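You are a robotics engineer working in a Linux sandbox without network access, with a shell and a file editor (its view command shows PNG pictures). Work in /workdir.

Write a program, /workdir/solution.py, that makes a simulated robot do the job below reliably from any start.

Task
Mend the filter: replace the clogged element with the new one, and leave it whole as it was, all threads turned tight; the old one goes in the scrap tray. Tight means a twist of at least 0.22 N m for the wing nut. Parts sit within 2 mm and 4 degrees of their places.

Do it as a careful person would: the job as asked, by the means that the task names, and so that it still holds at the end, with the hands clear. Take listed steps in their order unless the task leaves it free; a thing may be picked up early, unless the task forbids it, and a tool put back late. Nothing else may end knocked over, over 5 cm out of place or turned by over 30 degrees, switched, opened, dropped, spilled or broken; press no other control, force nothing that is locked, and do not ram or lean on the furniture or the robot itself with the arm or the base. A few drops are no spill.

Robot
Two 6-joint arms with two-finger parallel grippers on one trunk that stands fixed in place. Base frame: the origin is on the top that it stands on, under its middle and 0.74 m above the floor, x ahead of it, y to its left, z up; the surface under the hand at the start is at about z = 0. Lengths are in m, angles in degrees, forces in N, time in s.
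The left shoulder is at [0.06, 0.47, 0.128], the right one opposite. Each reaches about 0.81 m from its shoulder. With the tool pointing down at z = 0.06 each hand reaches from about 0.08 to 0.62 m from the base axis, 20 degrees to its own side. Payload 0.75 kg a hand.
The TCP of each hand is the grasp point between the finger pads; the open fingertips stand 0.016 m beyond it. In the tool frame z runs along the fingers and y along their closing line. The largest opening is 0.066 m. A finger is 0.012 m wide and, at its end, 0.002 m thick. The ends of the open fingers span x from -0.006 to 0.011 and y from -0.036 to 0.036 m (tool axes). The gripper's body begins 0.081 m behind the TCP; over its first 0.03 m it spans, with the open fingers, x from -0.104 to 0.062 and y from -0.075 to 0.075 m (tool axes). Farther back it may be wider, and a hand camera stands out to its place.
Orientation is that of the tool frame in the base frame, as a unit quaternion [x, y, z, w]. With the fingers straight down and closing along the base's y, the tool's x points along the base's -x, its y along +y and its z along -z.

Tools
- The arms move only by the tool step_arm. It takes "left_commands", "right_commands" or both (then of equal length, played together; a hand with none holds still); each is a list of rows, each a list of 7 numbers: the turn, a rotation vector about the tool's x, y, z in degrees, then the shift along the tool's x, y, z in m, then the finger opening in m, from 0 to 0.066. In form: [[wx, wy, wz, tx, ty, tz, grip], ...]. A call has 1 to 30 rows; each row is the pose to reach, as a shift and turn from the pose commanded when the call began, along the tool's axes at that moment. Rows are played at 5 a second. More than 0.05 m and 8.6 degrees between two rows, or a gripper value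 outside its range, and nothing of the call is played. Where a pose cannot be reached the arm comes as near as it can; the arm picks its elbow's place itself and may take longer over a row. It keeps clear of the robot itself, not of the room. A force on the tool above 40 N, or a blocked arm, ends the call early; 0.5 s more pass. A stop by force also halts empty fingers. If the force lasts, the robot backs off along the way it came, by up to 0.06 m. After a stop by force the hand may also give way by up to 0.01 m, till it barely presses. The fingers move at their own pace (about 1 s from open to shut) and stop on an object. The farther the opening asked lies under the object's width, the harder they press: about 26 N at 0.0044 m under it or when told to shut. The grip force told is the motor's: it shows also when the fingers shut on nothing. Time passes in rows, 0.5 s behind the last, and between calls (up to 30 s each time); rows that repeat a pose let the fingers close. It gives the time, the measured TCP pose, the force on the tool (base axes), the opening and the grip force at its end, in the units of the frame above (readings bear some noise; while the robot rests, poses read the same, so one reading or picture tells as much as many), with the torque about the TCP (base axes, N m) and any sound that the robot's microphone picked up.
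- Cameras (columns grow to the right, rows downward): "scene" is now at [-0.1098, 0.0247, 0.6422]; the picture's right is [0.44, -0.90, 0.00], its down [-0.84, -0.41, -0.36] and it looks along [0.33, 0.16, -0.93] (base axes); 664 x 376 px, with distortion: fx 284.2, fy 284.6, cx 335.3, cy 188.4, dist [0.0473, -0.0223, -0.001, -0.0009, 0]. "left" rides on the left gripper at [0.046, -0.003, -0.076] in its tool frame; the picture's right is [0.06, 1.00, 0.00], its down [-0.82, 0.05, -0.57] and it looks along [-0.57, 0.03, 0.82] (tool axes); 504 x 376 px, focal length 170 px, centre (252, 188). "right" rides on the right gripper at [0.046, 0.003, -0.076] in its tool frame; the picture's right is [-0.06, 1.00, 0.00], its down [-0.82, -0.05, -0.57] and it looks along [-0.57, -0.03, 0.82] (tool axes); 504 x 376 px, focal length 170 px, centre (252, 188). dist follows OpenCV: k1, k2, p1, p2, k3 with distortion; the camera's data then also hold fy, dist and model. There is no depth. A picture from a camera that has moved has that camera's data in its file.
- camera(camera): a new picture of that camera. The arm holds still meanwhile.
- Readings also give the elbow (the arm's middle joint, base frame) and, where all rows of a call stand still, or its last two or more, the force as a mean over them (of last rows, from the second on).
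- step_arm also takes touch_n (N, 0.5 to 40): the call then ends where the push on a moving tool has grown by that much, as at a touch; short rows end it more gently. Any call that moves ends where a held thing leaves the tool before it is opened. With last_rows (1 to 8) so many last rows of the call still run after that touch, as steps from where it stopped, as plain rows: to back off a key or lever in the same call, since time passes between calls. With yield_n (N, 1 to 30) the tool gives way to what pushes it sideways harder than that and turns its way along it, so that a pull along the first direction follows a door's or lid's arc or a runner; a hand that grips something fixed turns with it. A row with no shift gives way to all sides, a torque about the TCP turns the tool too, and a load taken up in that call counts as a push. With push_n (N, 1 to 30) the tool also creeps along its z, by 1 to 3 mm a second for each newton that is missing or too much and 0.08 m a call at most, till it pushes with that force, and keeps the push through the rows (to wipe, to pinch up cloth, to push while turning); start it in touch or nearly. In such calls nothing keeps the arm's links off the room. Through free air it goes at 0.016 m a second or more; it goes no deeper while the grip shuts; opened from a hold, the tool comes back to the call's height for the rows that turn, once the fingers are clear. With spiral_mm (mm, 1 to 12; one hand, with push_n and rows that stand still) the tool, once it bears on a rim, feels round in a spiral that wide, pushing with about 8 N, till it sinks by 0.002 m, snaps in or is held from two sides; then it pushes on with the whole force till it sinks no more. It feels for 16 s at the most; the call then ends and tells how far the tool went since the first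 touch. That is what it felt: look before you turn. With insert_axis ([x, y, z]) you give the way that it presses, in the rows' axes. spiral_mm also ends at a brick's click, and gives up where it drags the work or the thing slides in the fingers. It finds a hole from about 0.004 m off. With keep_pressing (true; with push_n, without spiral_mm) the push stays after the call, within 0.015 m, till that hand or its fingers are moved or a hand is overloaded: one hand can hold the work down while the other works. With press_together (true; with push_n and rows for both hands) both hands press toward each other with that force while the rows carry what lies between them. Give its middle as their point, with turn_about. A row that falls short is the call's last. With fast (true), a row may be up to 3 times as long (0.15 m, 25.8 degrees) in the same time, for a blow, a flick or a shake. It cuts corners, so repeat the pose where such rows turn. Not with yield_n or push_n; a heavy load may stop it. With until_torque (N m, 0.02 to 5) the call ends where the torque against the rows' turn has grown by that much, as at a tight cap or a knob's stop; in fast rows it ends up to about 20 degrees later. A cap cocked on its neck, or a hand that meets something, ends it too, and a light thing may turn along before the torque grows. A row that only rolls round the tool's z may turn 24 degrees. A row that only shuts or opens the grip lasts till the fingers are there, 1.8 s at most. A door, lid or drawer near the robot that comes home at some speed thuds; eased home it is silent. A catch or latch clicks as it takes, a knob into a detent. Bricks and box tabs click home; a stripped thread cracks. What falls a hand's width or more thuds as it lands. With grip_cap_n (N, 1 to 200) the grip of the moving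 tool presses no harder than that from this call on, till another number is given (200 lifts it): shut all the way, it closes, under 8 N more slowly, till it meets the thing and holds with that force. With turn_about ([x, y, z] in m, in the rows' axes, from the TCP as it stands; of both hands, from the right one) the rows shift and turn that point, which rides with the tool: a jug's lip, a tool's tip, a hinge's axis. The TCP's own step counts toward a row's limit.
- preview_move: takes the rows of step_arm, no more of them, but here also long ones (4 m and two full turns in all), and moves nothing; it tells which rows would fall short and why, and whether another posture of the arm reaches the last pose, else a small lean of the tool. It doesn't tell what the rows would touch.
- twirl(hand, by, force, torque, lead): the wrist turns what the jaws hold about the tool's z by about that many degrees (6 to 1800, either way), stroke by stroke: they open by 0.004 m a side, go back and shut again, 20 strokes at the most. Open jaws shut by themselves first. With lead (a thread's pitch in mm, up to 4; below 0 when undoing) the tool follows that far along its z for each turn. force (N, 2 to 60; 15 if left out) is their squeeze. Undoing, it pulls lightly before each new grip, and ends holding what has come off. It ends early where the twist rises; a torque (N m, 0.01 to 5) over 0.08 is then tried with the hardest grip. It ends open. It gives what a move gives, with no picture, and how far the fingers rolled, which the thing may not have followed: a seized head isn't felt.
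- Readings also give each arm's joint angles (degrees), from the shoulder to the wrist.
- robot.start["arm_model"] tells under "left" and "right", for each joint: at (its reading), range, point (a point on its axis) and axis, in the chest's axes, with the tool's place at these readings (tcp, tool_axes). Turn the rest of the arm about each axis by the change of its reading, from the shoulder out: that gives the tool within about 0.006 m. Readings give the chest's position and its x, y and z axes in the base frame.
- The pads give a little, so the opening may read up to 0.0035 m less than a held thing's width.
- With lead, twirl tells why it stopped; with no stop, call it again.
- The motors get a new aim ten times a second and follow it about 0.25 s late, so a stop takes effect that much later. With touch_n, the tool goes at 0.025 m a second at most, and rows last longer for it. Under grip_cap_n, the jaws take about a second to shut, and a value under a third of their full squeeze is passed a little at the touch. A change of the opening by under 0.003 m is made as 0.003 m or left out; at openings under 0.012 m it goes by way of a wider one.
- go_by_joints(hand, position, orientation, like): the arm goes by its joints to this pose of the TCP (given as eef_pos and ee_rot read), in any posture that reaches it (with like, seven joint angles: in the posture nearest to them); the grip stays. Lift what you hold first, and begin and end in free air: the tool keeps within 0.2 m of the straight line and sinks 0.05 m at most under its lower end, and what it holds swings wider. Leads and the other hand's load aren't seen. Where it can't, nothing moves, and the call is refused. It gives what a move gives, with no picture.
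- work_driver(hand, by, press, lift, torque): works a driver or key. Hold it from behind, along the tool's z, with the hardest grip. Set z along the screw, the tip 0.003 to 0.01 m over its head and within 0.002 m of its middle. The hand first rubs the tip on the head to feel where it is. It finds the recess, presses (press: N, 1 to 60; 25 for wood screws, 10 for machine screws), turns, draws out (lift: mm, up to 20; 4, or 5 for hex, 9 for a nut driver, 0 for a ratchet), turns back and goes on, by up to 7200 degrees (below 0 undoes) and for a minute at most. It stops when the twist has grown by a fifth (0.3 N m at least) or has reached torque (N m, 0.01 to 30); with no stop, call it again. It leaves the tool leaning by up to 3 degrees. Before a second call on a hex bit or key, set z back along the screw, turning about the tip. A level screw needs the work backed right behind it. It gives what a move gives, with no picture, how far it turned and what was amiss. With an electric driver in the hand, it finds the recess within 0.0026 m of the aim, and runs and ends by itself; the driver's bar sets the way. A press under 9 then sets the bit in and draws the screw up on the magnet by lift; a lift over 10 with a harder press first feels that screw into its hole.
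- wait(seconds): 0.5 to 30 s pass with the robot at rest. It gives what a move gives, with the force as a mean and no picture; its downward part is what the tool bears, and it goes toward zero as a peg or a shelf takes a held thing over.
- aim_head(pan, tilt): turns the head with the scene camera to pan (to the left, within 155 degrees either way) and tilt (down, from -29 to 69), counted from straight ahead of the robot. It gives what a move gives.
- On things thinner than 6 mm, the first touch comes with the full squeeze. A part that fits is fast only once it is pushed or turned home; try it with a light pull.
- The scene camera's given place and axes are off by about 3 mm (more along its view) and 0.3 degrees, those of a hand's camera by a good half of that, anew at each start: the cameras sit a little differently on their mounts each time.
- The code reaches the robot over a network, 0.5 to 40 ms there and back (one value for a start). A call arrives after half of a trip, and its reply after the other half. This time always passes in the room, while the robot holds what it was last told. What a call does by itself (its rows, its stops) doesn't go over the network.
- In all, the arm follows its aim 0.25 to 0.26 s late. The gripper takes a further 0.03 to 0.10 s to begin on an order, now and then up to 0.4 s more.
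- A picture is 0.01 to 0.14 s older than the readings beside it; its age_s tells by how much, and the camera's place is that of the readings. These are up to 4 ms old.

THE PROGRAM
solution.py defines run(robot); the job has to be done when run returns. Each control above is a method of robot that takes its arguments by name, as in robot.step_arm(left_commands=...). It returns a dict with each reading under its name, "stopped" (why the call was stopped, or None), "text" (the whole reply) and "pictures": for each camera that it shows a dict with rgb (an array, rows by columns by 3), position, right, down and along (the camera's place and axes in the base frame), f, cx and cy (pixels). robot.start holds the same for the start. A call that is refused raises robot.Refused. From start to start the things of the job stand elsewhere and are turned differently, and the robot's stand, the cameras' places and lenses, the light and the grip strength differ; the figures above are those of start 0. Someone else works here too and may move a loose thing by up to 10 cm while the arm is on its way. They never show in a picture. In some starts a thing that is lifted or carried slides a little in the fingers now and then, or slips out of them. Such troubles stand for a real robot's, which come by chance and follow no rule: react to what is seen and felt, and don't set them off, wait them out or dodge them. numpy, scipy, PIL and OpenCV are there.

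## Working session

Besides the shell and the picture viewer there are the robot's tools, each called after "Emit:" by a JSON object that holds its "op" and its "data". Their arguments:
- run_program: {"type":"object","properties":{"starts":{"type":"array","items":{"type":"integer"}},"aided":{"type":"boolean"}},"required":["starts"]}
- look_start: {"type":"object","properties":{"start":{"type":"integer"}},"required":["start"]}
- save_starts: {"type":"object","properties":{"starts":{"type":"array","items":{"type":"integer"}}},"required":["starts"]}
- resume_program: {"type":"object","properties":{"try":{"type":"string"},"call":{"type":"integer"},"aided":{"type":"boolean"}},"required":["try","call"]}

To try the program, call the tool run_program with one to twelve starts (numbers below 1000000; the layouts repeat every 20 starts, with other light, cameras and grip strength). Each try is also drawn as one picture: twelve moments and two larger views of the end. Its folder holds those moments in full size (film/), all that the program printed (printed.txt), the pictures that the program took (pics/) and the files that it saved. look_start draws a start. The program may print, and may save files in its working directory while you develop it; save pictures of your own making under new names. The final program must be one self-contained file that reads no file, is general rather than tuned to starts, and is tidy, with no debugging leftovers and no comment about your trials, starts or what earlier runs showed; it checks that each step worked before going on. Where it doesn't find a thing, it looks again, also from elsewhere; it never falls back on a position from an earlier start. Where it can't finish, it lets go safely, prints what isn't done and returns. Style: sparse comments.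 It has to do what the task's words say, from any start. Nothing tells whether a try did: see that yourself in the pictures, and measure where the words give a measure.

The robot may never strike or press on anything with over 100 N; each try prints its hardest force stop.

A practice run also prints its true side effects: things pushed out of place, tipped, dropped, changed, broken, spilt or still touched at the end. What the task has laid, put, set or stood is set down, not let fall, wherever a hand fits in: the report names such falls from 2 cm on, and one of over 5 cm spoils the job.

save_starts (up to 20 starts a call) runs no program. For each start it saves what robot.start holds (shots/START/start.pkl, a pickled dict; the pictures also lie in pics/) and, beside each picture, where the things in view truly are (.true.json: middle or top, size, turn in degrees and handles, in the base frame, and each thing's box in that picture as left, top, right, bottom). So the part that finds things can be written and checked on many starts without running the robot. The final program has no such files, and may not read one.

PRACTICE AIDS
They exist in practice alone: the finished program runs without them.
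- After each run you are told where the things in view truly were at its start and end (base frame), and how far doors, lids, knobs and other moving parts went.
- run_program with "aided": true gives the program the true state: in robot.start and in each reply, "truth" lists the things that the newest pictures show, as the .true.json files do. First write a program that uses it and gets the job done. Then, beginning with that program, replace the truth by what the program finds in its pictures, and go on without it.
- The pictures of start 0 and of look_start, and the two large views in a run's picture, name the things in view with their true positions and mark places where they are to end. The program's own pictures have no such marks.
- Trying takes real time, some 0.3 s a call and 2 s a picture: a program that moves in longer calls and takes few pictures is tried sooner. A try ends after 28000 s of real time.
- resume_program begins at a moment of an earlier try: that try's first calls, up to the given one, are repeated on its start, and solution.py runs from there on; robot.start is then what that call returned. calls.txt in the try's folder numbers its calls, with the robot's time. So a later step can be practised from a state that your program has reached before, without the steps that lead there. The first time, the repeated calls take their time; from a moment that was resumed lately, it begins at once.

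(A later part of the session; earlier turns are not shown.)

Emit:
{"op": "run_program", "data": {"starts": [1400,1401,1402,1403,1404,1405,1406,1407,1408,1409,1410,1411]}}

```text
start 1400: the program ran to its end; ended at 531 s after 314 calls; force stops 0; side effects: none; picture: runs/070_start1400/film.png
truly, at the start (base frame, m): new element middle [0.288, 0.066, 0.028], turned -68.0 degrees; filter cover middle [0.31, -0.07, 0.067], turned -90.0 degrees; wing nut middle [0.31, -0.07, 0.116], turned -90.0 degrees; scrap tray top [0.217, 0.201, 0.004], turned -66.0 degrees; scrap tray middle [0.217, 0.201, 0.015], turned -66.0 degrees; filter leaflet middle [0.512, -0.035, 0.133], turned -96.0 degrees; gauging probe middle [0.22, 0.42, 0.066], turned -90.0 degrees; probe slide middle [0.359, 0.482, 0.079], slid to 0.0 (shut 0.0, open 0.042); swing arm middle [0.373, 0.497, 0.08], turned to 80.0 degrees (shut 0.0, open 80.0)
truly, at the end (base frame, m): new element middle [0.31, -0.07, 0.062], turned -98.0 degrees; filter cover middle [0.31, -0.07, 0.067], turned -91.0 degrees; wing nut middle [0.31, -0.07, 0.116], turned -74.0 degrees; clogged element middle [0.211, 0.202, 0.032], turned -45.0 degrees; scrap tray top [0.217, 0.201, 0.004], turned -66.0 degrees; gauging probe middle [0.22, 0.42, 0.066], turned -90.0 degrees; probe slide middle [0.359, 0.482, 0.079], slid to 0.0 (shut 0.0, open 0.042); swing arm middle [0.373, 0.497, 0.08], turned to 80.0 degrees (shut 0.0, open 80.0); probe leaflet middle [0.569, 0.59, 0.133], turned -90.0 degrees; scrap tray middle [0.217, 0.201, 0.015], turned -66.0 degrees; copper test workpiece middle [0.31, 0.78, 0.008], turned -90.0 degrees
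truly, parts that move: probe slide slides from 0 (shut) to 42 (open) mm: 0 at the start, 0 to 0 on the way, 0 at the end; swing arm turns from 0 (shut) to 80 (open) degrees: 80 at the start, 80 to 80 on the way, 80 at the end
The filter is mended and the clogged element is in the scrap tray.

start 1401: the program ran to its end; ended at 513 s after 302 calls; force stops 0; side effects: none; picture: runs/070_start1401/film.png
truly, at the start (base frame, m): new element middle [0.196, -0.11, 0.028], turned 138.0 degrees; filter cover middle [0.36, -0.12, 0.067], turned -90.0 degrees; wing nut middle [0.36, -0.12, 0.116], turned -90.0 degrees; scrap tray top [0.363, 0.004, 0.004], turned 82.0 degrees; scrap tray middle [0.363, 0.004, 0.015], turned 82.0 degrees; filter leaflet middle [0.588, -0.115, 0.133], turned -100.0 degrees; gauging probe middle [0.27, 0.37, 0.066], turned -90.0 degrees; probe slide middle [0.409, 0.432, 0.079], slid to 0.0 (shut 0.0, open 0.042)
truly, at the end (base frame, m): new element middle [0.36, -0.119, 0.062], turned 139.0 degrees; filter cover middle [0.36, -0.12, 0.067], turned -90.0 degrees; wing nut middle [0.36, -0.12, 0.116], turned -74.0 degrees; clogged element middle [0.367, 0.007, 0.032], turned -75.0 degrees; scrap tray top [0.363, 0.004, 0.004], turned 82.0 degrees; gauging probe middle [0.27, 0.37, 0.066], turned -90.0 degrees; probe slide middle [0.409, 0.432, 0.079], slid to 0.0 (shut 0.0, open 0.042); swing arm middle [0.423, 0.447, 0.08], turned to 80.0 degrees (shut 0.0, open 80.0); copper test workpiece middle [0.36, 0.73, 0.008], turned -90.0 degrees; probe leaflet middle [0.619, 0.54, 0.133], turned -90.0 degrees
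truly, parts that move: probe slide slides from 0 (shut) to 42 (open) mm: 0 at the start, 0 to 0 on the way, 0 at the end; swing arm turns from 0 (shut) to 80 (open) degrees: 80 at the start, 80 to 80 on the way, 80 at the end
The filter is mended and the clogged element is in the scrap tray.

start 1402: the program ran to its end; ended at 939 s after 441 calls; force stops 0; side effects: none; picture: runs/070_start1402/film.png
truly, at the start (base frame, m): new element middle [0.099, -0.188, 0.028], turned 12.0 degrees; filter cover middle [0.26, -0.22, 0.067], turned -90.0 degrees; wing nut middle [0.26, -0.22, 0.116], turned -90.0 degrees; scrap tray top [0.155, 0.072, 0.004], turned -112.0 degrees; probe leaflet middle [0.519, 0.44, 0.133], turned -90.0 degrees; swing arm middle [0.323, 0.347, 0.08], turned to 80.0 degrees (shut 0.0, open 80.0); probe slide middle [0.309, 0.332, 0.079], slid to 0.0 (shut 0.0, open 0.042); copper test workpiece middle [0.26, 0.63, 0.008], turned -90.0 degrees; gauging probe middle [0.17, 0.27, 0.066], turned -90.0 degrees; filter leaflet middle [0.454, -0.111, 0.133], turned -92.0 degrees
truly, at the end (base frame, m): filter cover middle [0.26, -0.22, 0.067], turned -90.0 degrees; wing nut middle [0.26, -0.22, 0.116], turned -72.0 degrees; clogged element middle [0.157, 0.074, 0.032], turned -91.0 degrees; scrap tray top [0.155, 0.072, 0.004], turned -112.0 degrees; swing arm middle [0.323, 0.347, 0.08], turned to 80.0 degrees (shut 0.0, open 80.0); probe slide middle [0.309, 0.332, 0.079], slid to 0.0 (shut 0.0, open 0.042); gauging probe middle [0.17, 0.27, 0.066], turned -90.0 degrees; probe leaflet middle [0.519, 0.44, 0.133], turned -90.0 degrees; copper test workpiece middle [0.26, 0.63, 0.008], turned -90.0 degrees
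truly, parts that move: swing arm turns from 0 (shut) to 80 (open) degrees: 80 at the start, 80 to 80 on the way, 80 at the end; probe slide slides from 0 (shut) to 42 (open) mm: 0 at the start, 0 to 0 on the way, 0 at the end
Trouble: the wing nut slipped out of the fingers.
Trouble: the wing nut slipped out of the fingers.
Trouble: the wing nut slipped out of the fingers.
Trouble: the wing nut slipped out of the fingers.
Trouble: the wing nut slipped out of the fingers.
The filter is mended and the clogged element is in the scrap tray.

start 1403: the program ran to its end; ended at 559 s after 333 calls; force stops 0; side effects: none; picture: runs/070_start1403/film.png
truly, at the start (base frame, m): new element middle [0.404, 0.043, 0.028], turned 153.0 degrees; filter cover middle [0.36, -0.12, 0.067], turned -90.0 degrees; wing nut middle [0.36, -0.12, 0.116], turned -90.0 degrees; scrap tray top [0.218, 0.115, 0.004], turned -50.0 degrees; scrap tray middle [0.218, 0.115, 0.015], turned -50.0 degrees; gauging probe middle [0.27, 0.37, 0.066], turned -90.0 degrees; filter leaflet middle [0.586, -0.069, 0.133], turned -90.0 degrees; probe slide middle [0.409, 0.432, 0.079], slid to 0.0 (shut 0.0, open 0.042); swing arm middle [0.423, 0.447, 0.08], turned to 80.0 degrees (shut 0.0, open 80.0)
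truly, at the end (base frame, m): new element middle [0.36, -0.12, 0.062], turned 168.0 degrees; filter cover middle [0.361, -0.12, 0.067], turned -72.0 degrees; wing nut middle [0.36, -0.12, 0.116], turned -73.0 degrees; clogged element middle [0.219, 0.118, 0.032], turned -30.0 degrees; scrap tray top [0.218, 0.115, 0.004], turned -50.0 degrees; gauging probe middle [0.27, 0.37, 0.066], turned -90.0 degrees; probe slide middle [0.409, 0.432, 0.079], slid to 0.0 (shut 0.0, open 0.042); swing arm middle [0.423, 0.447, 0.08], turned to 80.0 degrees (shut 0.0, open 80.0); copper test workpiece middle [0.36, 0.73, 0.008], turned -90.0 degrees; probe leaflet middle [0.619, 0.54, 0.133], turned -90.0 degrees
truly, parts that move: probe slide slides from 0 (shut) to 42 (open) mm: 0 at the start, 0 to 0 on the way, 0 at the end; swing arm turns from 0 (shut) to 80 (open) degrees: 80 at the start, 80 to 80 on the way, 80 at the end
The filter is mended and the clogged element is in the scrap tray.

start 1404: the program ran to its end; ended at 805 s after 380 calls; force stops 0; side effects: none; picture: runs/070_start1404/film.png
truly, at the start (base frame, m): new element middle [0.249, 0.005, 0.028], turned 33.0 degrees; filter cover middle [0.31, -0.17, 0.067], turned -90.0 degrees; wing nut middle [0.31, -0.17, 0.116], turned -90.0 degrees; scrap tray top [0.359, -0.039, 0.004], turned -8.0 degrees; swing arm middle [0.373, 0.397, 0.08], turned to 80.0 degrees (shut 0.0, open 80.0); probe slide middle [0.359, 0.382, 0.079], slid to 0.0 (shut 0.0, open 0.042); probe leaflet middle [0.569, 0.49, 0.133], turned -90.0 degrees; gauging probe middle [0.22, 0.32, 0.066], turned -90.0 degrees; copper test workpiece middle [0.31, 0.68, 0.008], turned -90.0 degrees;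 scrap tray middle [0.359, -0.039, 0.015], turned -8.0 degrees; filter leaflet middle [0.56, -0.039, 0.133], turned -95.0 degrees
truly, at the end (base frame, m): filter cover middle [0.311, -0.17, 0.067], turned 169.0 degrees; wing nut middle [0.31, -0.17, 0.116], turned -75.0 degrees; clogged element middle [0.347, -0.04, 0.032], turned -30.0 degrees; scrap tray top [0.359, -0.039, 0.004], turned -8.0 degrees; swing arm middle [0.373, 0.397, 0.08], turned to 80.0 degrees (shut 0.0, open 80.0); probe slide middle [0.359, 0.382, 0.079], slid to 0.0 (shut 0.0, open 0.042); gauging probe middle [0.22, 0.32, 0.066], turned -90.0 degrees; probe leaflet middle [0.569, 0.49, 0.133], turned -90.0 degrees; copper test workpiece middle [0.31, 0.68, 0.008], turned -90.0 degrees
truly, parts that move: swing arm turns from 0 (shut) to 80 (open) degrees: 80 at the start, 80 to 80 on the way, 80 at the end; probe slide slides from 0 (shut) to 42 (open) mm: 0 at the start, 0 to 0 on the way, 0 at the end
Trouble: the cover slipped out of the fingers.
Trouble: the cover slipped out of the fingers.
The filter is mended and the clogged element is in the scrap tray.

start 1405: the program ran to its end; ended at 517 s after 310 calls; force stops 0; side effects: none; picture: runs/070_start1405/film.png
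truly, at the start (base frame, m): new element middle [0.234, -0.131, 0.028], turned -164.0 degrees; filter cover middle [0.36, -0.17, 0.067], turned -90.0 degrees; wing nut middle [0.36, -0.17, 0.116], turned -90.0 degrees; scrap tray top [0.35, 0.139, 0.004], turned -55.0 degrees; scrap tray middle [0.35, 0.139, 0.015], turned -55.0 degrees; filter leaflet middle [0.585, -0.243, 0.133], turned -78.0 degrees; gauging probe middle [0.27, 0.32, 0.066], turned -90.0 degrees; probe slide middle [0.409, 0.382, 0.079], slid to 0.0 (shut 0.0, open 0.042); swing arm middle [0.423, 0.397, 0.08], turned to 80.0 degrees (shut 0.0, open 80.0)
truly, at the end (base frame, m): new element middle [0.361, -0.17, 0.062], turned -165.0 degrees; filter cover middle [0.36, -0.17, 0.067], turned -92.0 degrees; wing nut middle [0.36, -0.17, 0.116], turned -74.0 degrees; clogged element middle [0.35, 0.141, 0.032], turned -62.0 degrees; scrap tray top [0.35, 0.139, 0.004], turned -55.0 degrees; gauging probe middle [0.27, 0.32, 0.066], turned -90.0 degrees; probe slide middle [0.409, 0.382, 0.079], slid to 0.0 (shut 0.0, open 0.042); swing arm middle [0.423, 0.397, 0.08], turned to 80.0 degrees (shut 0.0, open 80.0); copper test workpiece middle [0.36, 0.68, 0.008], turned -90.0 degrees; probe leaflet middle [0.619, 0.49, 0.133], turned -90.0 degrees; filter leaflet middle [0.585, -0.243, 0.133], turned -78.0 degrees; scrap tray middle [0.35, 0.139, 0.015], turned -55.0 degrees
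truly, parts that move: probe slide slides from 0 (shut) to 42 (open) mm: 0 at the start, 0 to 0 on the way, 0 at the end; swing arm turns from 0 (shut) to 80 (open) degrees: 80 at the start, 80 to 80 on the way, 80 at the end
The filter is mended and the clogged element is in the scrap tray.

start 1406: the program ran to its end; ended at 513 s after 304 calls; force stops 0; side effects: none; picture: runs/070_start1406/film.png
truly, at the start (base frame, m): new element middle [0.317, -0.024, 0.028], turned 140.0 degrees; filter cover middle [0.31, -0.12, 0.067], turned -90.0 degrees; wing nut middle [0.31, -0.12, 0.116], turned -90.0 degrees; scrap tray top [0.215, 0.08, 0.004], turned -178.0 degrees; scrap tray middle [0.215, 0.08, 0.015], turned -178.0 degrees; filter leaflet middle [0.527, -0.251, 0.133], turned -87.0 degrees; gauging probe middle [0.22, 0.37, 0.066], turned -90.0 degrees; probe slide middle [0.359, 0.432, 0.079], slid to 0.0 (shut 0.0, open 0.042); swing arm middle [0.373, 0.447, 0.08], turned to 80.0 degrees (shut 0.0, open 80.0)
truly, at the end (base frame, m): new element middle [0.31, -0.12, 0.062], turned 110.0 degrees; filter cover middle [0.31, -0.12, 0.067], turned -92.0 degrees; wing nut middle [0.31, -0.12, 0.116], turned -74.0 degrees; clogged element middle [0.212, 0.082, 0.032], turned -122.0 degrees; scrap tray top [0.215, 0.08, 0.004], turned -178.0 degrees; probe slide middle [0.359, 0.432, 0.079], slid to 0.0 (shut 0.0, open 0.042); swing arm middle [0.373, 0.447, 0.08], turned to 80.0 degrees (shut 0.0, open 80.0); gauging probe middle [0.22, 0.37, 0.066], turned -90.0 degrees; probe leaflet middle [0.569, 0.54, 0.133], turned -90.0 degrees; copper test workpiece middle [0.31, 0.73, 0.008], turned -90.0 degrees; filter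 leaflet middle [0.527, -0.251, 0.133], turned -87.0 degrees
truly, parts that move: probe slide slides from 0 (shut) to 42 (open) mm: 0 at the start, 0 to 0 on the way, 0 at the end; swing arm turns from 0 (shut) to 80 (open) degrees: 80 at the start, 80 to 80 on the way, 80 at the end
The filter is mended and the clogged element is in the scrap tray.

start 1407: the program ran to its end; ended at 650 s after 349 calls; force stops 0; side effects: none; picture: runs/070_start1407/film.png
truly, at the start (base frame, m): new element middle [0.273, 0.015, 0.028], turned -136.0 degrees; filter cover middle [0.31, -0.17, 0.067], turned -90.0 degrees; wing nut middle [0.31, -0.17, 0.116], turned -90.0 degrees; scrap tray top [0.296, 0.136, 0.004], turned -107.0 degrees; filter leaflet middle [0.506, -0.226, 0.133], turned -80.0 degrees; scrap tray middle [0.296, 0.136, 0.015], turned -107.0 degrees; gauging probe middle [0.22, 0.32, 0.066], turned -90.0 degrees; probe slide middle [0.359, 0.382, 0.079], slid to 0.0 (shut 0.0, open 0.042); swing arm middle [0.373, 0.397, 0.08], turned to 80.0 degrees (shut 0.0, open 80.0)
truly, at the end (base frame, m): new element middle [0.31, -0.17, 0.062], turned -136.0 degrees; filter cover middle [0.31, -0.17, 0.067], turned -38.0 degrees; wing nut middle [0.31, -0.17, 0.116], turned -76.0 degrees; clogged element middle [0.296, 0.141, 0.032], turned -90.0 degrees; scrap tray top [0.296, 0.136, 0.004], turned -107.0 degrees; swing arm middle [0.373, 0.397, 0.08], turned to 80.0 degrees (shut 0.0, open 80.0); probe slide middle [0.359, 0.382, 0.079], slid to 0.0 (shut 0.0, open 0.042); gauging probe middle [0.22, 0.32, 0.066], turned -90.0 degrees; probe leaflet middle [0.569, 0.49, 0.133], turned -90.0 degrees; copper test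 workpiece middle [0.31, 0.68, 0.008], turned -90.0 degrees; filter leaflet middle [0.506, -0.226, 0.133], turned -80.0 degrees; scrap tray middle [0.296, 0.136, 0.015], turned -107.0 degrees
truly, parts that move: probe slide slides from 0 (shut) to 42 (open) mm: 0 at the start, 0 to 0 on the way, 0 at the end; swing arm turns from 0 (shut) to 80 (open) degrees: 80 at the start, 80 to 80 on the way, 80 at the end
Trouble: the cover slipped out of the fingers.
The filter is mended and the clogged element is in the scrap tray.

start 1408: the program ran to its end; ended at 511 s after 296 calls; force stops 0; side effects: none; picture: runs/070_start1408/film.png
truly, at the start (base frame, m): new element middle [0.1, -0.13, 0.028], turned 159.0 degrees; filter cover middle [0.26, -0.17, 0.067], turned -90.0 degrees; wing nut middle [0.26, -0.17, 0.116], turned -90.0 degrees; scrap tray top [0.259, 0.008, 0.004], turned -77.0 degrees; swing arm middle [0.323, 0.397, 0.08], turned to 80.0 degrees (shut 0.0, open 80.0); probe slide middle [0.309, 0.382, 0.079], slid to 0.0 (shut 0.0, open 0.042); gauging probe middle [0.17, 0.32, 0.066], turned -90.0 degrees; probe leaflet middle [0.519, 0.49, 0.133], turned -90.0 degrees; copper test workpiece middle [0.26, 0.68, 0.008], turned -90.0 degrees; filter leaflet middle [0.505, -0.18, 0.133], turned -88.0 degrees
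truly, at the end (base frame, m): filter cover middle [0.26, -0.17, 0.067], turned -90.0 degrees; wing nut middle [0.26, -0.17, 0.116], turned -73.0 degrees; clogged element middle [0.255, 0.011, 0.032], turned -90.0 degrees; scrap tray top [0.259, 0.008, 0.004], turned -77.0 degrees; swing arm middle [0.323, 0.397, 0.08], turned to 80.0 degrees (shut 0.0, open 80.0); probe slide middle [0.309, 0.382, 0.079], slid to 0.0 (shut 0.0, open 0.042); gauging probe middle [0.17, 0.32, 0.066], turned -90.0 degrees; probe leaflet middle [0.519, 0.49, 0.133], turned -90.0 degrees; copper test workpiece middle [0.26, 0.68, 0.008], turned -90.0 degrees; filter leaflet middle [0.505, -0.18, 0.133], turned -88.0 degrees
truly, parts that move: swing arm turns from 0 (shut) to 80 (open) degrees: 80 at the start, 80 to 80 on the way, 80 at the end; probe slide slides from 0 (shut) to 42 (open) mm: 0 at the start, 0 to 0 on the way, 0 at the end
The filter is mended and the clogged element is in the scrap tray.

start 1409: the program ran to its end; ended at 515 s after 302 calls; force stops 0; side effects: none; picture: runs/070_start1409/film.png
truly, at the start (base frame, m): new element middle [0.223, 0.072, 0.028], turned 132.0 degrees; filter cover middle [0.36, -0.12, 0.067], turned -90.0 degrees; wing nut middle [0.36, -0.12, 0.116], turned -90.0 degrees; scrap tray top [0.383, 0.057, 0.004], turned -173.0 degrees; scrap tray middle [0.383, 0.057, 0.015], turned -173.0 degrees; gauging probe middle [0.27, 0.37, 0.066], turned -90.0 degrees; filter leaflet middle [0.599, -0.151, 0.133], turned -94.0 degrees; probe slide middle [0.409, 0.432, 0.079], slid to 0.0 (shut 0.0, open 0.042); swing arm middle [0.423, 0.447, 0.08], turned to 80.0 degrees (shut 0.0, open 80.0)
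truly, at the end (base frame, m): new element middle [0.361, -0.12, 0.062], turned 133.0 degrees; filter cover middle [0.361, -0.12, 0.067], turned -90.0 degrees; wing nut middle [0.36, -0.12, 0.116], turned -77.0 degrees; clogged element middle [0.384, 0.059, 0.032], turned -90.0 degrees; scrap tray top [0.383, 0.057, 0.004], turned -173.0 degrees; gauging probe middle [0.27, 0.37, 0.066], turned -90.0 degrees; probe slide middle [0.409, 0.432, 0.079], slid to 0.0 (shut 0.0, open 0.042); swing arm middle [0.423, 0.447, 0.08], turned to 80.0 degrees (shut 0.0, open 80.0); copper test workpiece middle [0.36, 0.73, 0.008], turned -90.0 degrees; probe leaflet middle [0.619, 0.54, 0.133], turned -90.0 degrees
truly, parts that move: probe slide slides from 0 (shut) to 42 (open) mm: 0 at the start, 0 to 0 on the way, 0 at the end; swing arm turns from 0 (shut) to 80 (open) degrees: 80 at the start, 80 to 80 on the way, 80 at the end
The filter is mended and the clogged element is in the scrap tray.

start 1410: the program ran to its end; ended at 540 s after 309 calls; force stops 0; side effects: none; picture: runs/070_start1410/film.png
truly, at the start (base frame, m): new element middle [0.122, -0.027, 0.028], turned -24.0 degrees; filter cover middle [0.31, -0.07, 0.067], turned -90.0 degrees; wing nut middle [0.31, -0.07, 0.116], turned -90.0 degrees; scrap tray top [0.207, 0.196, 0.004], turned -58.0 degrees; scrap tray middle [0.207, 0.196, 0.015], turned -58.0 degrees; filter leaflet middle [0.534, 0.001, 0.133], turned -96.0 degrees; gauging probe middle [0.22, 0.42, 0.066], turned -90.0 degrees
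truly, at the end (base frame, m): filter cover middle [0.31, -0.069, 0.067], turned -104.0 degrees; wing nut middle [0.31, -0.07, 0.116], turned -75.0 degrees; clogged element middle [0.21, 0.197, 0.032], turned -31.0 degrees; scrap tray top [0.207, 0.196, 0.004], turned -58.0 degrees; gauging probe middle [0.22, 0.42, 0.066], turned -90.0 degrees; probe slide middle [0.359, 0.482, 0.079], slid to 0.0 (shut 0.0, open 0.042); swing arm middle [0.373, 0.497, 0.08], turned to 80.0 degrees (shut 0.0, open 80.0); probe leaflet middle [0.569, 0.59, 0.133], turned -90.0 degrees; scrap tray middle [0.207, 0.196, 0.015], turned -58.0 degrees; copper test workpiece middle [0.31, 0.78, 0.008], turned -90.0 degrees
truly, parts that move: probe slide slides from 0 (shut) to 42 (open) mm: 0 at the start, 0 to 0 on the way, 0 at the end; swing arm turns from 0 (shut) to 80 (open) degrees: 80 at the start, 80 to 80 on the way, 80 at the end
Trouble: the cover slipped out of the fingers.
The filter is mended and the clogged element is in the scrap tray.

start 1411: the program ran to its end; ended at 518 s after 309 calls; force stops 0; side effects: none; picture: runs/070_start1411/film.png
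truly, at the start (base frame, m): new element middle [0.358, 0.023, 0.028], turned 34.0 degrees; filter cover middle [0.36, -0.12, 0.067], turned -90.0 degrees; wing nut middle [0.36, -0.12, 0.116], turned -90.0 degrees; scrap tray top [0.163, 0.007, 0.004], turned -69.0 degrees; scrap tray middle [0.163, 0.007, 0.015], turned -69.0 degrees; filter leaflet middle [0.6, -0.082, 0.133], turned -85.0 degrees; gauging probe middle [0.27, 0.37, 0.066], turned -90.0 degrees; probe slide middle [0.409, 0.432, 0.079], slid to 0.0 (shut 0.0, open 0.042)
truly, at the end (base frame, m): new element middle [0.359, -0.12, 0.062], turned -11.0 degrees; filter cover middle [0.36, -0.12, 0.067], turned -91.0 degrees; wing nut middle [0.36, -0.12, 0.116], turned -74.0 degrees; clogged element middle [0.161, 0.01, 0.032], turned -90.0 degrees; gauging probe middle [0.27, 0.37, 0.066], turned -90.0 degrees; probe slide middle [0.409, 0.432, 0.079], slid to 0.0 (shut 0.0, open 0.042); swing arm middle [0.423, 0.447, 0.08], turned to 80.0 degrees (shut 0.0, open 80.0); copper test workpiece middle [0.36, 0.73, 0.008], turned -90.0 degrees; probe leaflet middle [0.619, 0.54, 0.133], turned -90.0 degrees
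truly, parts that move: probe slide slides from 0 (shut) to 42 (open) mm: 0 at the start, 0 to 0 on the way, 0 at the end; swing arm turns from 0 (shut) to 80 (open) degrees: 80 at the start, 80 to 80 on the way, 80 at the end
The filter is mended and the clogged element is in the scrap tray.
```

View /workdir/runs/070_start1402/film.png

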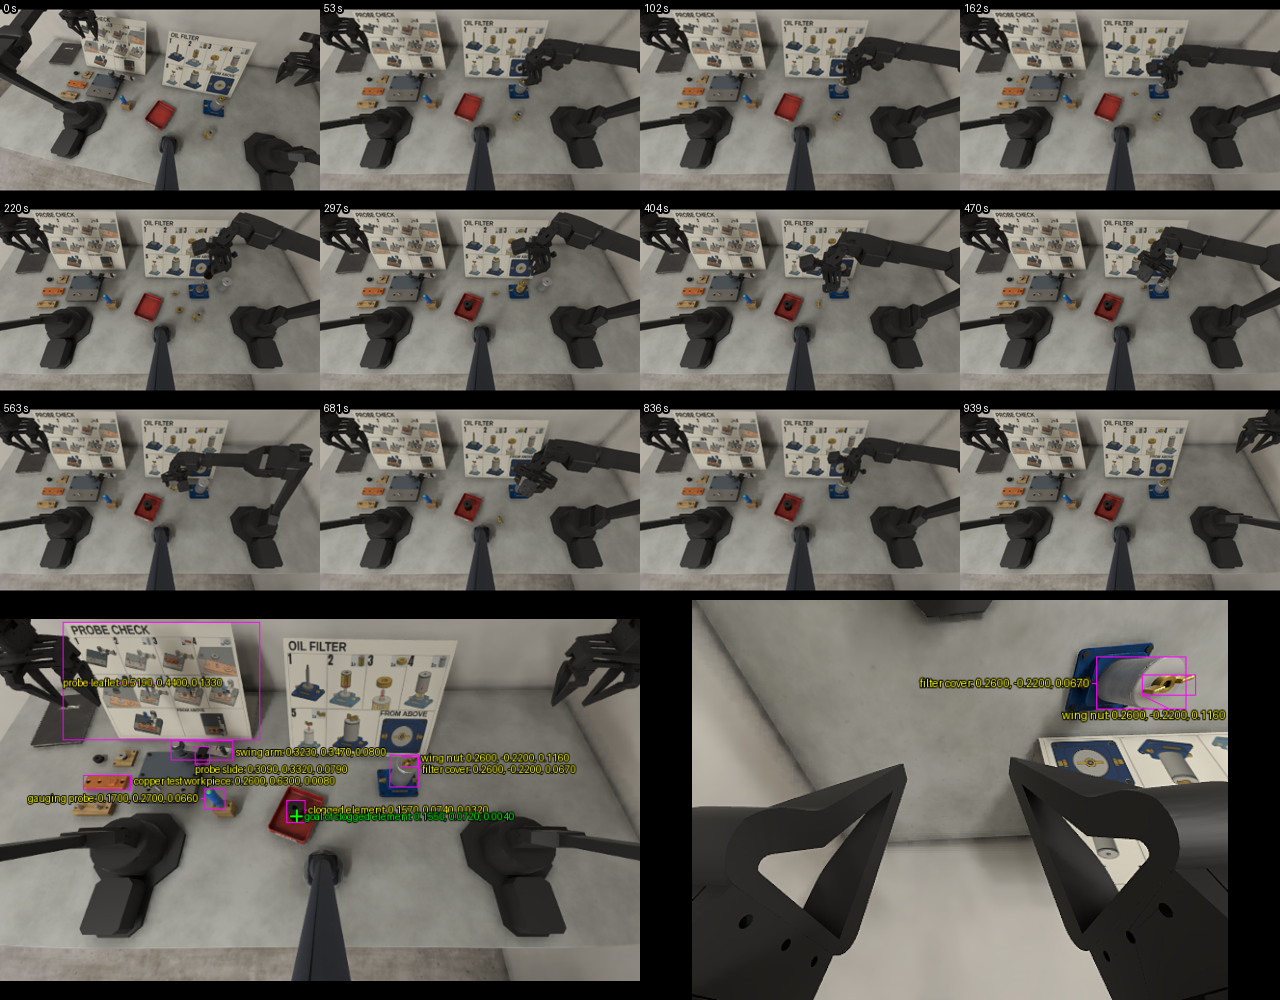

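```bash
cd /workdir && cat runs/070_start1402/printed.txt; ls runs/070_start1402 runs/070_start1402/pics | head -120; head -5 runs/070_start1402/calls.txt | cut -c1-300; cat dev/job.py | grep -v "# DEV"  | sed -n 330,760p
```

```text
Trouble: the wing nut slipped out of the fingers.
Trouble: the wing nut slipped out of the fingers.
Trouble: the wing nut slipped out of the fingers.
Trouble: the wing nut slipped out of the fingers.
Trouble: the wing nut slipped out of the fingers.
The filter is mended and the clogged element is in the scrap tray.
runs/070_start1402:
calls.txt
film
film.png
pics
printed.txt
solution.py

runs/070_start1402/pics:
000_left.json
000_left.png
000_right.json
000_right.png
000_scene.json
000_scene.png
004_scene.json
004_scene.png
007_right.json
007_right.png
008_right.json
008_right.png
010_right.json
010_right.png
013_right.json
013_right.png
015_right.json
015_right.png
018_right.json
018_right.png
021_right.json
021_right.png
029_right.json
029_right.png
045_right.json
045_right.png
069_right.json
069_right.png
093_right.json
093_right.png
108_scene.json
108_scene.png
110_right.json
110_right.png
117_right.json
117_right.png
124_scene.json
124_scene.png
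126_right.json
126_right.png
134_right.json
134_right.png
140_scene.json
140_scene.png
142_right.json
142_right.png
148_scene.json
148_scene.png
150_right.json
150_right.png
159_scene.json
159_scene.png
162_right.json
162_right.png
168_scene.json
168_scene.png
170_right.json
170_right.png
172_right.json
172_right.png
179_right.json
179_right.png
187_right.json
187_right.png
189_scene.json
189_scene.png
191_right.json
191_right.png
193_right.json
193_right.png
201_right.json
201_right.png
208_right.json
208_right.png
211_scene.json
211_scene.png
213_right.json
213_right.png
215_right.json
215_right.png
221_right.json
221_right.png
233_right.json
233_right.png
236_scene.json
236_scene.png
238_right.json
238_right.png
240_right.json
240_right.png
251_right.json
251_right.png
252_scene.json
252_scene.png
254_right.json
254_right.png
256_right.json
256_right.png
265_scene.json
265_scene.png
267_right.json
267_right.png
272_scene.json
272_scene.png
275_right.json
275_right.png
277_right.json
277_right.png
286_scene.json
286_scene.png
294_right.json
1 1.2 s go_by_joints
2 2.2 s go_by_joints
3 3.4 s aim_head
4 3.4 s camera
5 14.1 s step_arm
                        + 3 * min(self.clearance(moved(tool, share * shift), boxes, hand.opening - SNUG), 0)) / share for share in (0.2, 0.4, 0.7, 1))

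        shifts = [turn([0, 0, yaw]) @ [0.07, 0, 0] for yaw in YAWS]
        return max((shift for shift in shifts if hand.reaches(moved(tool, shift))), key=merit, default=np.zeros(3))

    def grip_for_tray(self):
        """The first hand and pitch that reach into the tray."""
        for hand, pitch in itertools.product(self.hands, PITCHES):
            if self.tool_at(hand, self.old, self.tray.spot, pitch) is not None:
                return hand, pitch
        raise Trouble("neither hand reaches the scrap tray")

    def standing(self, hand, spot, yaw, tilt=0):
        """The tool pose that rests the load on a spot, upright or tilted by so much toward the yaw."""
        part, tool = hand.load, pointing_down([0, 0, 0], yaw)
        tool = frame(axes=swing((tool @ part.held)[:3, 2], turn([0, 0, yaw]) @ turn([0, tilt, 0]) @ UP)) @ tool
        tool = part.resting((tool @ part.held)[:3, :3], spot) @ inv(part.held)
        return moved(tool, max(0, spot[2] - carry(tool, TIPS)[:, 2].min()) * UP)

    def putting(self, hand, spot, tilt=0):
        """The best tool pose for resting the load on a spot. Laid flat, its foot must not point at the shoulder."""
        tools = [self.standing(hand, spot, yaw, tilt) for yaw in YAWS]
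        outward = unit(spot - hand.shoulder * [1, 1, 0])
        tools = [tool for tool in tools if abs(tilt) < 45 or (tool @ hand.load.held)[:3, 2] @ outward < 0.1]
        return self.best_tool(hand, tools, widths=[hand.span] * len(tools))

    def free_spots(self, part):
        """Places on the bench where a part can stand, the best first."""
        spots = np.array(places_around(self.filter.spot, 0.4, 0.01))
        distance = np.linalg.norm(spots - self.filter.spot, axis=1)
        margins = [self.room_at(spots) - 0.085, distance - 0.135]
        for thing in [self.tray] + self.loose:
            wanted = thing.radius + part.radius + (0.02 if thing is self.tray else 0.06)
            margins.append(np.linalg.norm((spots - thing.spot)[:, :2], axis=1) - wanted)
        margins += [np.linalg.norm((spots - failure.pose[:3, 3])[:, :2], axis=1) - 0.06 for failure in self.failures]
        margin = np.min(margins, axis=0)
        cost = distance - 8 * np.minimum(margin, 0) - np.minimum(margin, 0.02)
        return [spots[i] for i in np.argsort(cost) if margin[i] > -0.035]

    def parking(self, hand, taker, pitch):
        """A spot, yaw and tilt for the load, where the taker can get it with this pitch.

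        From a small tilt it rocks upright; where that can't be had, it is laid flat for another grip.
        """
        part = hand.load
        lean, limit = part.lean(part.held), 0.5 if hand is taker is self.right else 0.55
        spots = [spot for spot in self.free_spots(part) if 0.24 < norm((spot - hand.shoulder)[:2]) - 0.003 * min(abs(lean), 40) < limit]
        handy = [spot for spot in spots if 0.24 < norm((spot - taker.shoulder)[:2]) < limit + 0.003 * pitch]
        for tilt in np.sign(lean) * np.array([0, 10, 20] + [30] * (part.height < 0.03) + [90]):
            for spot in handy[:40] + spots[:20] if abs(lean - tilt) < 70 else ():
                tool = self.putting(hand, spot, tilt)
                if tool is not None and (not any(spot is other for other in handy) or self.tool_at(taker, part, spot, pitch) is not None):
                    return spot, yaw_of(tool), tilt
        raise Trouble(f"there is no room on the bench for the {part.name}")

    # Taking and putting

    def withdraw(self, hand):
        if norm(gap(hand.pose, hand.rest)[:3]) > 0.05:
            hand.travel(hand.rest)

    def use(self, hand):
        self.withdraw(self.left if hand is self.right else self.right)
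        if not hand.calibrated:
            self.calibrate(hand)

    def close_on(self, hand, part):
        width = part.span(inv(hand.pose) @ part.pose) if part in self.loose else part.width
        hand.set_grip(0)
        if abs(hand.opening - width) > 4 * MM:
            raise Stuck(f"the fingers missed the {part.name}", hand, hand.pose)
        held = inv(hand.pose) @ part.pose
        if part.two_way and held[2, 2] > 0:
            held = held @ frame(part.height * UP, turn([180, 0, 0]))
        if part.fallen:
            held = frame(axes=swing(held[:3, 2], unit(held[:3, 2] * [1, 0, 1]))) @ held
        part.held = moved(held, [0, -carry(held, part.grip * UP)[1], 0])
        hand.load, hand.span = part, hand.opening

    def let_go(self, hand, opening=None):
        hand.follow([hand.angles], hold=0, free=False)
        part, hand.load = hand.load, None
        part.pose = hand.pose @ part.held
        hand.set_grip(opening or opening_for(hand.span))

    def rise(self, hand):
        top = hand.ceiling(hand.pose)
        if top is not None and top[2, 3] > hand.pose[2, 3]:
            hand.glide(top)

    def fetch(self, part, hand, pitch=0):
        """Picks up a loose part, with this hand if it can, or else what is in its way."""
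        self.survey()
        helpers = sorted(self.hands, key=lambda helper: helper is not hand)
        for helper in helpers:
            if self.grasp(helper, part, pitch) is not None:
                return self.take_from_bench(helper, part, pitch)
        for helper, other in itertools.product(helpers, self.loose):
            if self.grasp(helper, part, pitch, [other]) is not None and self.grasp(helper, other, 0) is not None:
                return self.take_from_bench(helper, other, 0)
        for helper in helpers:
            if self.pinch(helper, part) is not None:
                return self.draw_clear(helper, part)
        self.loose.remove(part)
        raise Trouble(f"neither hand can get at the {part.name}")

    def close_in(self, hand, part, choose, snug=0):
        """Looks at a part from above and from close by, and brings the fingers round it. Returns False if it has been moved."""
        self.use(hand)
        tool = choose()
        for height in (0.08, 0.028):
            if tool is None:
                return False
            top = carry(part.pose, part.hull)[:, 2].max()
            view = None if part.stands else self.best_tool(hand, [pointing_down([*part.spot[:2], top + height], yaw_of(tool))], [part])
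            hand.grip = opening_for(part.span(inv(tool) @ part.pose) - snug) if snug and view is None else OPEN
            hand.travel(at_height(tool, min(top + height, hand.ceiling(tool)[2, 3])) if view is None else view)
            fit = self.spot_thing(hand.look(), part)
            if fit is None and height < 0.05 and snug:
                break
            if fit is None and height < 0.05 and not part.fallen:
                return False
            if fit is None:
                self.loose.remove(part)
                raise Stuck(f"the {part.name} isn't where it was", hand, tool)
            part.pose, part.level, part.sighted = fit.pose, fit.level, True
            before, tool = tool, choose(near=tool)
            if tool is None or norm(gap(before, tool)[:2]) > 0.025:
                return False
        hand.grip = opening_for(part.span(inv(tool) @ part.pose) - snug)
        above = at_height(tool, hand.pose[2, 3])
        if norm(gap(hand.pose, above)[3:]) > 25:
            hand.travel(above)
        hand.settle(above, within=2 * MM)
        hand.glide(tool, step=0.01, touch_n=15)
        hand.settle(tool, within=(3 if snug else 1.3) * MM)
        return True

    def take_from_bench(self, hand, part, pitch):
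        if self.close_in(hand, part, functools.partial(self.grasp, hand, part, pitch)):
            part.fallen = not part.stands
            self.close_on(hand, part)
            self.loose.remove(part)
            self.rise(hand)

    def draw_clear(self, hand, part):
        """Draws a part along the bench to where there is room for a good grip. It then has to be found anew."""
        if self.close_in(hand, part, functools.partial(self.pinch, hand, part), SNUG):
            hand.set_grip(0)
            shift, start = self.way_out(hand, part), hand.pose
            self.loose.remove(part)
            hand.glide(moved(start, shift + 2 * MM * UP), step=0.005, free=False, touch_n=18)
            part.pose = moved(part.pose, gap(start, hand.pose)[:3])
            hand.set_grip(opening_for(hand.opening - SNUG))
            self.rise(hand)

    def go_over_rod(self):
        hand = self.right
        self.use(hand)
        hand.grip = OPEN
        hand.travel(pointing_down(self.filter.spot + OVER_ROD * UP, hand.yaw))
        self.check_top()

    def take_from_rod(self, part, pitch):
        hand = self.right
        self.go_over_rod()
        tool = self.best_tool(hand, [moved(part.gripped(part.pose, yaw, pitch), MM * UP) for yaw in YAWS], [self.filter])
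        if tool is None:
            raise Trouble(f"there is no room to take the {part.name}")
        hand.settle(at_height(tool, hand.pose[2, 3]), within=2 * MM)
        hand.glide(moved(tool, MM * UP), step=0.012, touch_n=15)
        hand.settle(tool, within_z=(1.2 if part is self.collar else 4) * MM)
        self.close_on(hand, part)
        self.stack.remove(part)
        self.unseated = False
        hand.glide(moved(hand.pose, (ROD_TOP + 0.012 - part.pose[2, 3]) * UP), step=0.012, free=False)
        self.rise(hand)

    def lower(self, hand, tool, within):
        """Lowers the load till the tool has this pose, pressing lightly. Returns whether it got there."""
        for beyond in (0.005, 0.007, 0.01):
            hand.glide(moved(tool, -beyond * UP), step=0.005, free=False, touch_n=14)
            if hand.pose[2, 3] < tool[2, 3] + within:
                return True
        return False

    def set_down(self, hand, spot, yaw, tilt=0):
        part = hand.load
        if not self.lower(hand, self.standing(hand, spot, yaw, tilt), 3.5 * MM):
            self.sight_load(hand)
            if carry(hand.pose @ part.held, part.hull)[:, 2].min() > spot[2] + 6 * MM:
                raise Stuck(f"something is in the way under the {part.name}", hand, hand.pose)
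        self.let_go(hand)
        part.level, part.sighted, self.regrip = spot[2], False, False
        if abs(tilt) < 45:
            part.pose = frame(spot, swing(part.pose[:3, 2], UP) @ part.pose[:3, :3])
        self.loose.append(part)
        self.rise(hand)

    def park(self, hand):
        part = hand.load
        self.survey()
        spot, yaw, tilt = self.parking(hand, *(self.grip_for_tray() if part is self.old else (self.right, 0)))
        hand.travel(self.standing(hand, spot + 0.025 * UP, yaw, tilt))
        self.sight_load(hand)
        self.set_down(hand, spot, yaw, tilt)

    def scrap(self, hand):
        """Stands the load in the scrap tray, or on the bench if this grip doesn't reach the tray."""
        part, tray = hand.load, self.tray
        self.survey()
        for _ in range(4):
            inward = unit((hand.shoulder - tray.spot) * [1, 1, 0])
            for spot in (tray.spot + TRAY_FLOOR * UP + step * inward for step in (0, 0.012)):
                tool = self.putting(hand, spot)
                if tool is not None:
                    break
            else:
                return self.park(hand)
            hand.travel(moved(tool, 0.045 * UP))
            fit = self.spot_thing(self.sight_load(hand)[0], tray)
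            if fit is None:
                self.survey()
                continue
            shift = gap(tray.pose, fit.pose)[:3] * [1, 1, 0]
            if norm(shift) < 0.025:
                self.set_down(hand, spot + shift / 2, yaw_of(tool))
                self.scrapped = True
                return
            tray.pose = upright(tray.spot + shift, heading(fit.pose[:, 0]))
        raise Trouble("the scrap tray can't be made out")

    def foot(self, hand):
        return (hand.pose @ hand.load.held)[:3, 3]

    def slide_on(self, *depths):
        """Puts the load over the rod and lowers its foot to these heights in turn, feeling for the hole where it catches."""
        hand, part, axis = self.right, self.right.load, self.filter.spot
        hand.travel(self.standing(hand, axis + (ROD_TOP + 0.02) * UP, hand.yaw))
        if not self.sight_load(hand)[1] or abs(part.lean(part.held)) > (5 if part is self.nut else 20):
            raise Trouble(f"the {part.name} doesn't sit well in the fingers")
        above = self.standing(hand, axis + (ROD_TOP + 0.007) * UP, hand.yaw)
        hand.glide(above, hold=3)
        hand.settle(above, part.held[:3, 3], (0.45 if part is self.nut else 0.8) * MM)
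        for depth in depths:
            for attempt in range(3):
                if attempt == 1:
                    self.sight_load(hand)
                elif attempt == 2:
                    hand.play([hand.command] * 3, push_n=8, spiral_mm=4)
                left = self.foot(hand)[2] - depth
                if left < 1.2 * MM or self.lower(hand, moved(hand.pose, -left * UP), 1.2 * MM):
                    break
            else:
                raise Trouble(f"the {part.name} doesn't go onto the rod")

    def mount(self, part):
        hand = self.right
        self.slide_on(0.044 if part is self.cover else ROD_TOP - 0.005, part.seat)
        self.let_go(hand)
        self.stack.append(part)
        hand.glide(at_height(hand.pose, OVER_ROD))
        self.check_top()
        self.rise(hand)

    # The nut

    def grip_nut(self, way, look):
        """Grips the hub where the wrist has most room to turn that way. Returns how far it can turn."""
        hand, nut = self.right, self.nut
        hand.grip = NUT_OPENING
        for looked in range(1 + look):
            if looked:
                self.check_top()
            roll = hand.angles[5] + wrapped(yaw_of(hand.pose) - heading(nut.pose[:, 0]), 180)
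            roll = way * (wrapped(way * roll + ROLL_LIMIT - 90, 180) - ROLL_LIMIT + 90) - hand.angles[5]
            if abs(roll) > 5:
                hand.roll(roll)
            tool = moved(nut.gripped(nut.pose, yaw_of(hand.pose)), (3 if way > 0 else 2) * MM * UP)
            if looked == look or gap(hand.pose, tool)[2] < -0.01:
                if abs(gap(hand.pose, tool)[2]) > 2 * MM:
                    hand.glide(tool, step=0.01)
                hand.settle(tool, [0, 0, 0.012], 1.8 * MM)
        self.close_on(hand, nut)
        return min(180, ROLL_LIMIT - way * hand.angles[5])

    def release_nut(self):
        self.let_go(self.right, NUT_OPENING)
        self.nut.pose = upright(self.nut.pose[:3, 3], heading(self.nut.pose[:, 0]))

    def nut_follows(self, pull):
        """Pulls with this force at the most, for as long as the nut gives. Returns whether it has come along."""
        hand = self.right
        height = hand.pose[2, 3]
        for _ in range(3):
            before, spare = hand.pose[2, 3], pull + hand.force[2]
            if spare > 0.5:
                hand.play([moved(hand.command, rise * MM * UP) for rise in np.linspace(1.2, 15.6, 13)], touch_n=min(spare, 2 * pull))
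            if not before + 0.3 * MM < hand.pose[2, 3] < height + 8 * MM:
                break
        return hand.pose[2, 3] > height + 5 * MM

    def unscrew(self):
        hand, nut = self.right, self.nut
        self.go_over_rod()
        self.tight = False
        if nut.pose[2, 3] < nut.seat + 2 * MM:
            self.filter.pose[:2, 3] = nut.pose[:2, 3]
        for stroke in range(24):
            angle = self.grip_nut(-1, stroke % 3 == 0 or stroke == 1)
            risen = nut.pose[2, 3] + angle / 360 * THREAD_LEAD
            hand.roll(-angle, rise=2 * MM)
            if (risen > THREAD_START - 2.5 * MM or stroke > 8) and self.nut_follows(max(10, stroke)):
                self.stack.remove(nut)
                self.unseated = False
                return self.rise(hand)
            self.release_nut()
            nut.pose = at_height(nut.pose, risen)
        raise Trouble("the wing nut doesn't come off")

    def start_nut(self):
        hand, nut = self.right, self.nut
        self.slide_on(THREAD_START)
        self.stack.append(nut)
        self.tight = False
        hand.roll(min(200, ROLL_LIMIT - hand.angles[5]), rise=-3 * MM, until_torque=0.2)
        self.release_nut()

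    def turn_home(self, drag):
        """Turns the nut on in small steps. Returns whether the twist has stayed high for three of them."""
        hand, twists = self.right, [0, 0]
        while hand.angles[5] < ROLL_LIMIT:
            hand.follow([hand.angles + [0, 0, 0, 0, 0, step] for step in (1.5, 3)], hold=3, free=False)
            twists.append(hand.torque[2] - drag)
            if min(twists[-3:]) > TIGHT:
                return True
        return False

    def tighten(self):
        hand, nut = self.right, self.nut
        if norm(hand.pose[:3, 3] - nut.middle) > 0.02:
            self.go_over_rod()
        drags, late, jams = [0.12], False, 0
        for stroke in range(18):
            angle = self.grip_nut(1, late or jams > 0 or stroke % 2 == 0)
            late = late or nut.pose[2, 3] < nut.seat + 2.2 * MM
            stopped = hand.roll(angle, rise=0 if late else -2 * MM, speed=8 if late else 22.5, until_torque=0.2)
            if not late:
                jams = jams + 1 if stopped else 0
                drags += [] if stopped else [hand.torque[2]]
            elif stopped and hand.angles[5] < ROLL_LIMIT - 35:
                self.tight = self.turn_home(np.median(drags))
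            self.release_nut()
            if self.tight:
                self.check_top()
                return self.rise(hand)
            if jams == 3:
                break
        self.unseated = True
        raise Trouble("the wing nut doesn't run down the rod")

    # The whole

    def get_ready(self):
        for hand in self.hands[::-1]:
            hand.jump(hand.posture(hand.rest))
        self.first_survey()
        self.calibrate(self.right)

    @property
    def due(self):
        """The part that goes onto the rod next; None if the filter is whole or something has to come off first."""
        count = len(self.stack)
        return self.order[count] if count < 4 and self.stack == self.order[:count] and not self.unseated else None

    def deliver(self, hand):
        part = hand.load
        held_well = hand is self.right and abs(part.lean(part.held)) < 8 and hand.span < part.width + 0.005
        if part is self.old and not self.regrip:
            self.scrap(hand)
        elif part is not self.due or self.regrip or not held_well:
            self.park(hand)
        elif part is self.nut:
            self.start_nut()
        else:
            self.mount(part)

    def take_off(self, part):
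        if part is self.nut:
            return self.unscrew()
        hand, pitch = self.right, 0
        if part is self.old:
            self.survey()
            hand, pitch = self.grip_for_tray()
        self.take_from_rod(part, pitch if hand is self.right else 0)

    def step(self):
        """Does the next thing that is due. Returns False if there is none."""
        loaded = [hand for hand in self.hands if hand.load]
        lost = [part for part in [self.old] + self.order if part not in self.stack + self.loose]
        if not self.right.calibrated:
            self.get_ready()
        elif loaded:
            self.deliver(loaded[0])
        elif lost:
            self.find(lost[0])
        elif astray := [part for part in self.loose if norm((part.spot - self.filter.spot)[:2]) < 0.06]:
            self.fetch(astray[0], self.right)
        elif self.due:
            self.fetch(self.due, self.right)
        elif self.stack != self.order or self.unseated:
            self.take_off(self.stack[-1])
        elif not self.tight:
            self.tighten()
        elif not self.scrapped:
            self.fetch(self.old, *self.grip_for_tray())
        else:
            for hand in self.hands:
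                self.withdraw(hand)
            self.survey()
            self.scrapped = self.old in self.loose and self.in_tray(self.old.middle, 0.008)
            return not self.scrapped
        return True

    def back_off(self):
        """Gets the hands clear after a trouble. What they hold is then put down for a new grip."""
        for hand in self.hands:
            if hand.load in self.stack:
                self.release_nut()
            elif hand.load:
                self.regrip = True
```

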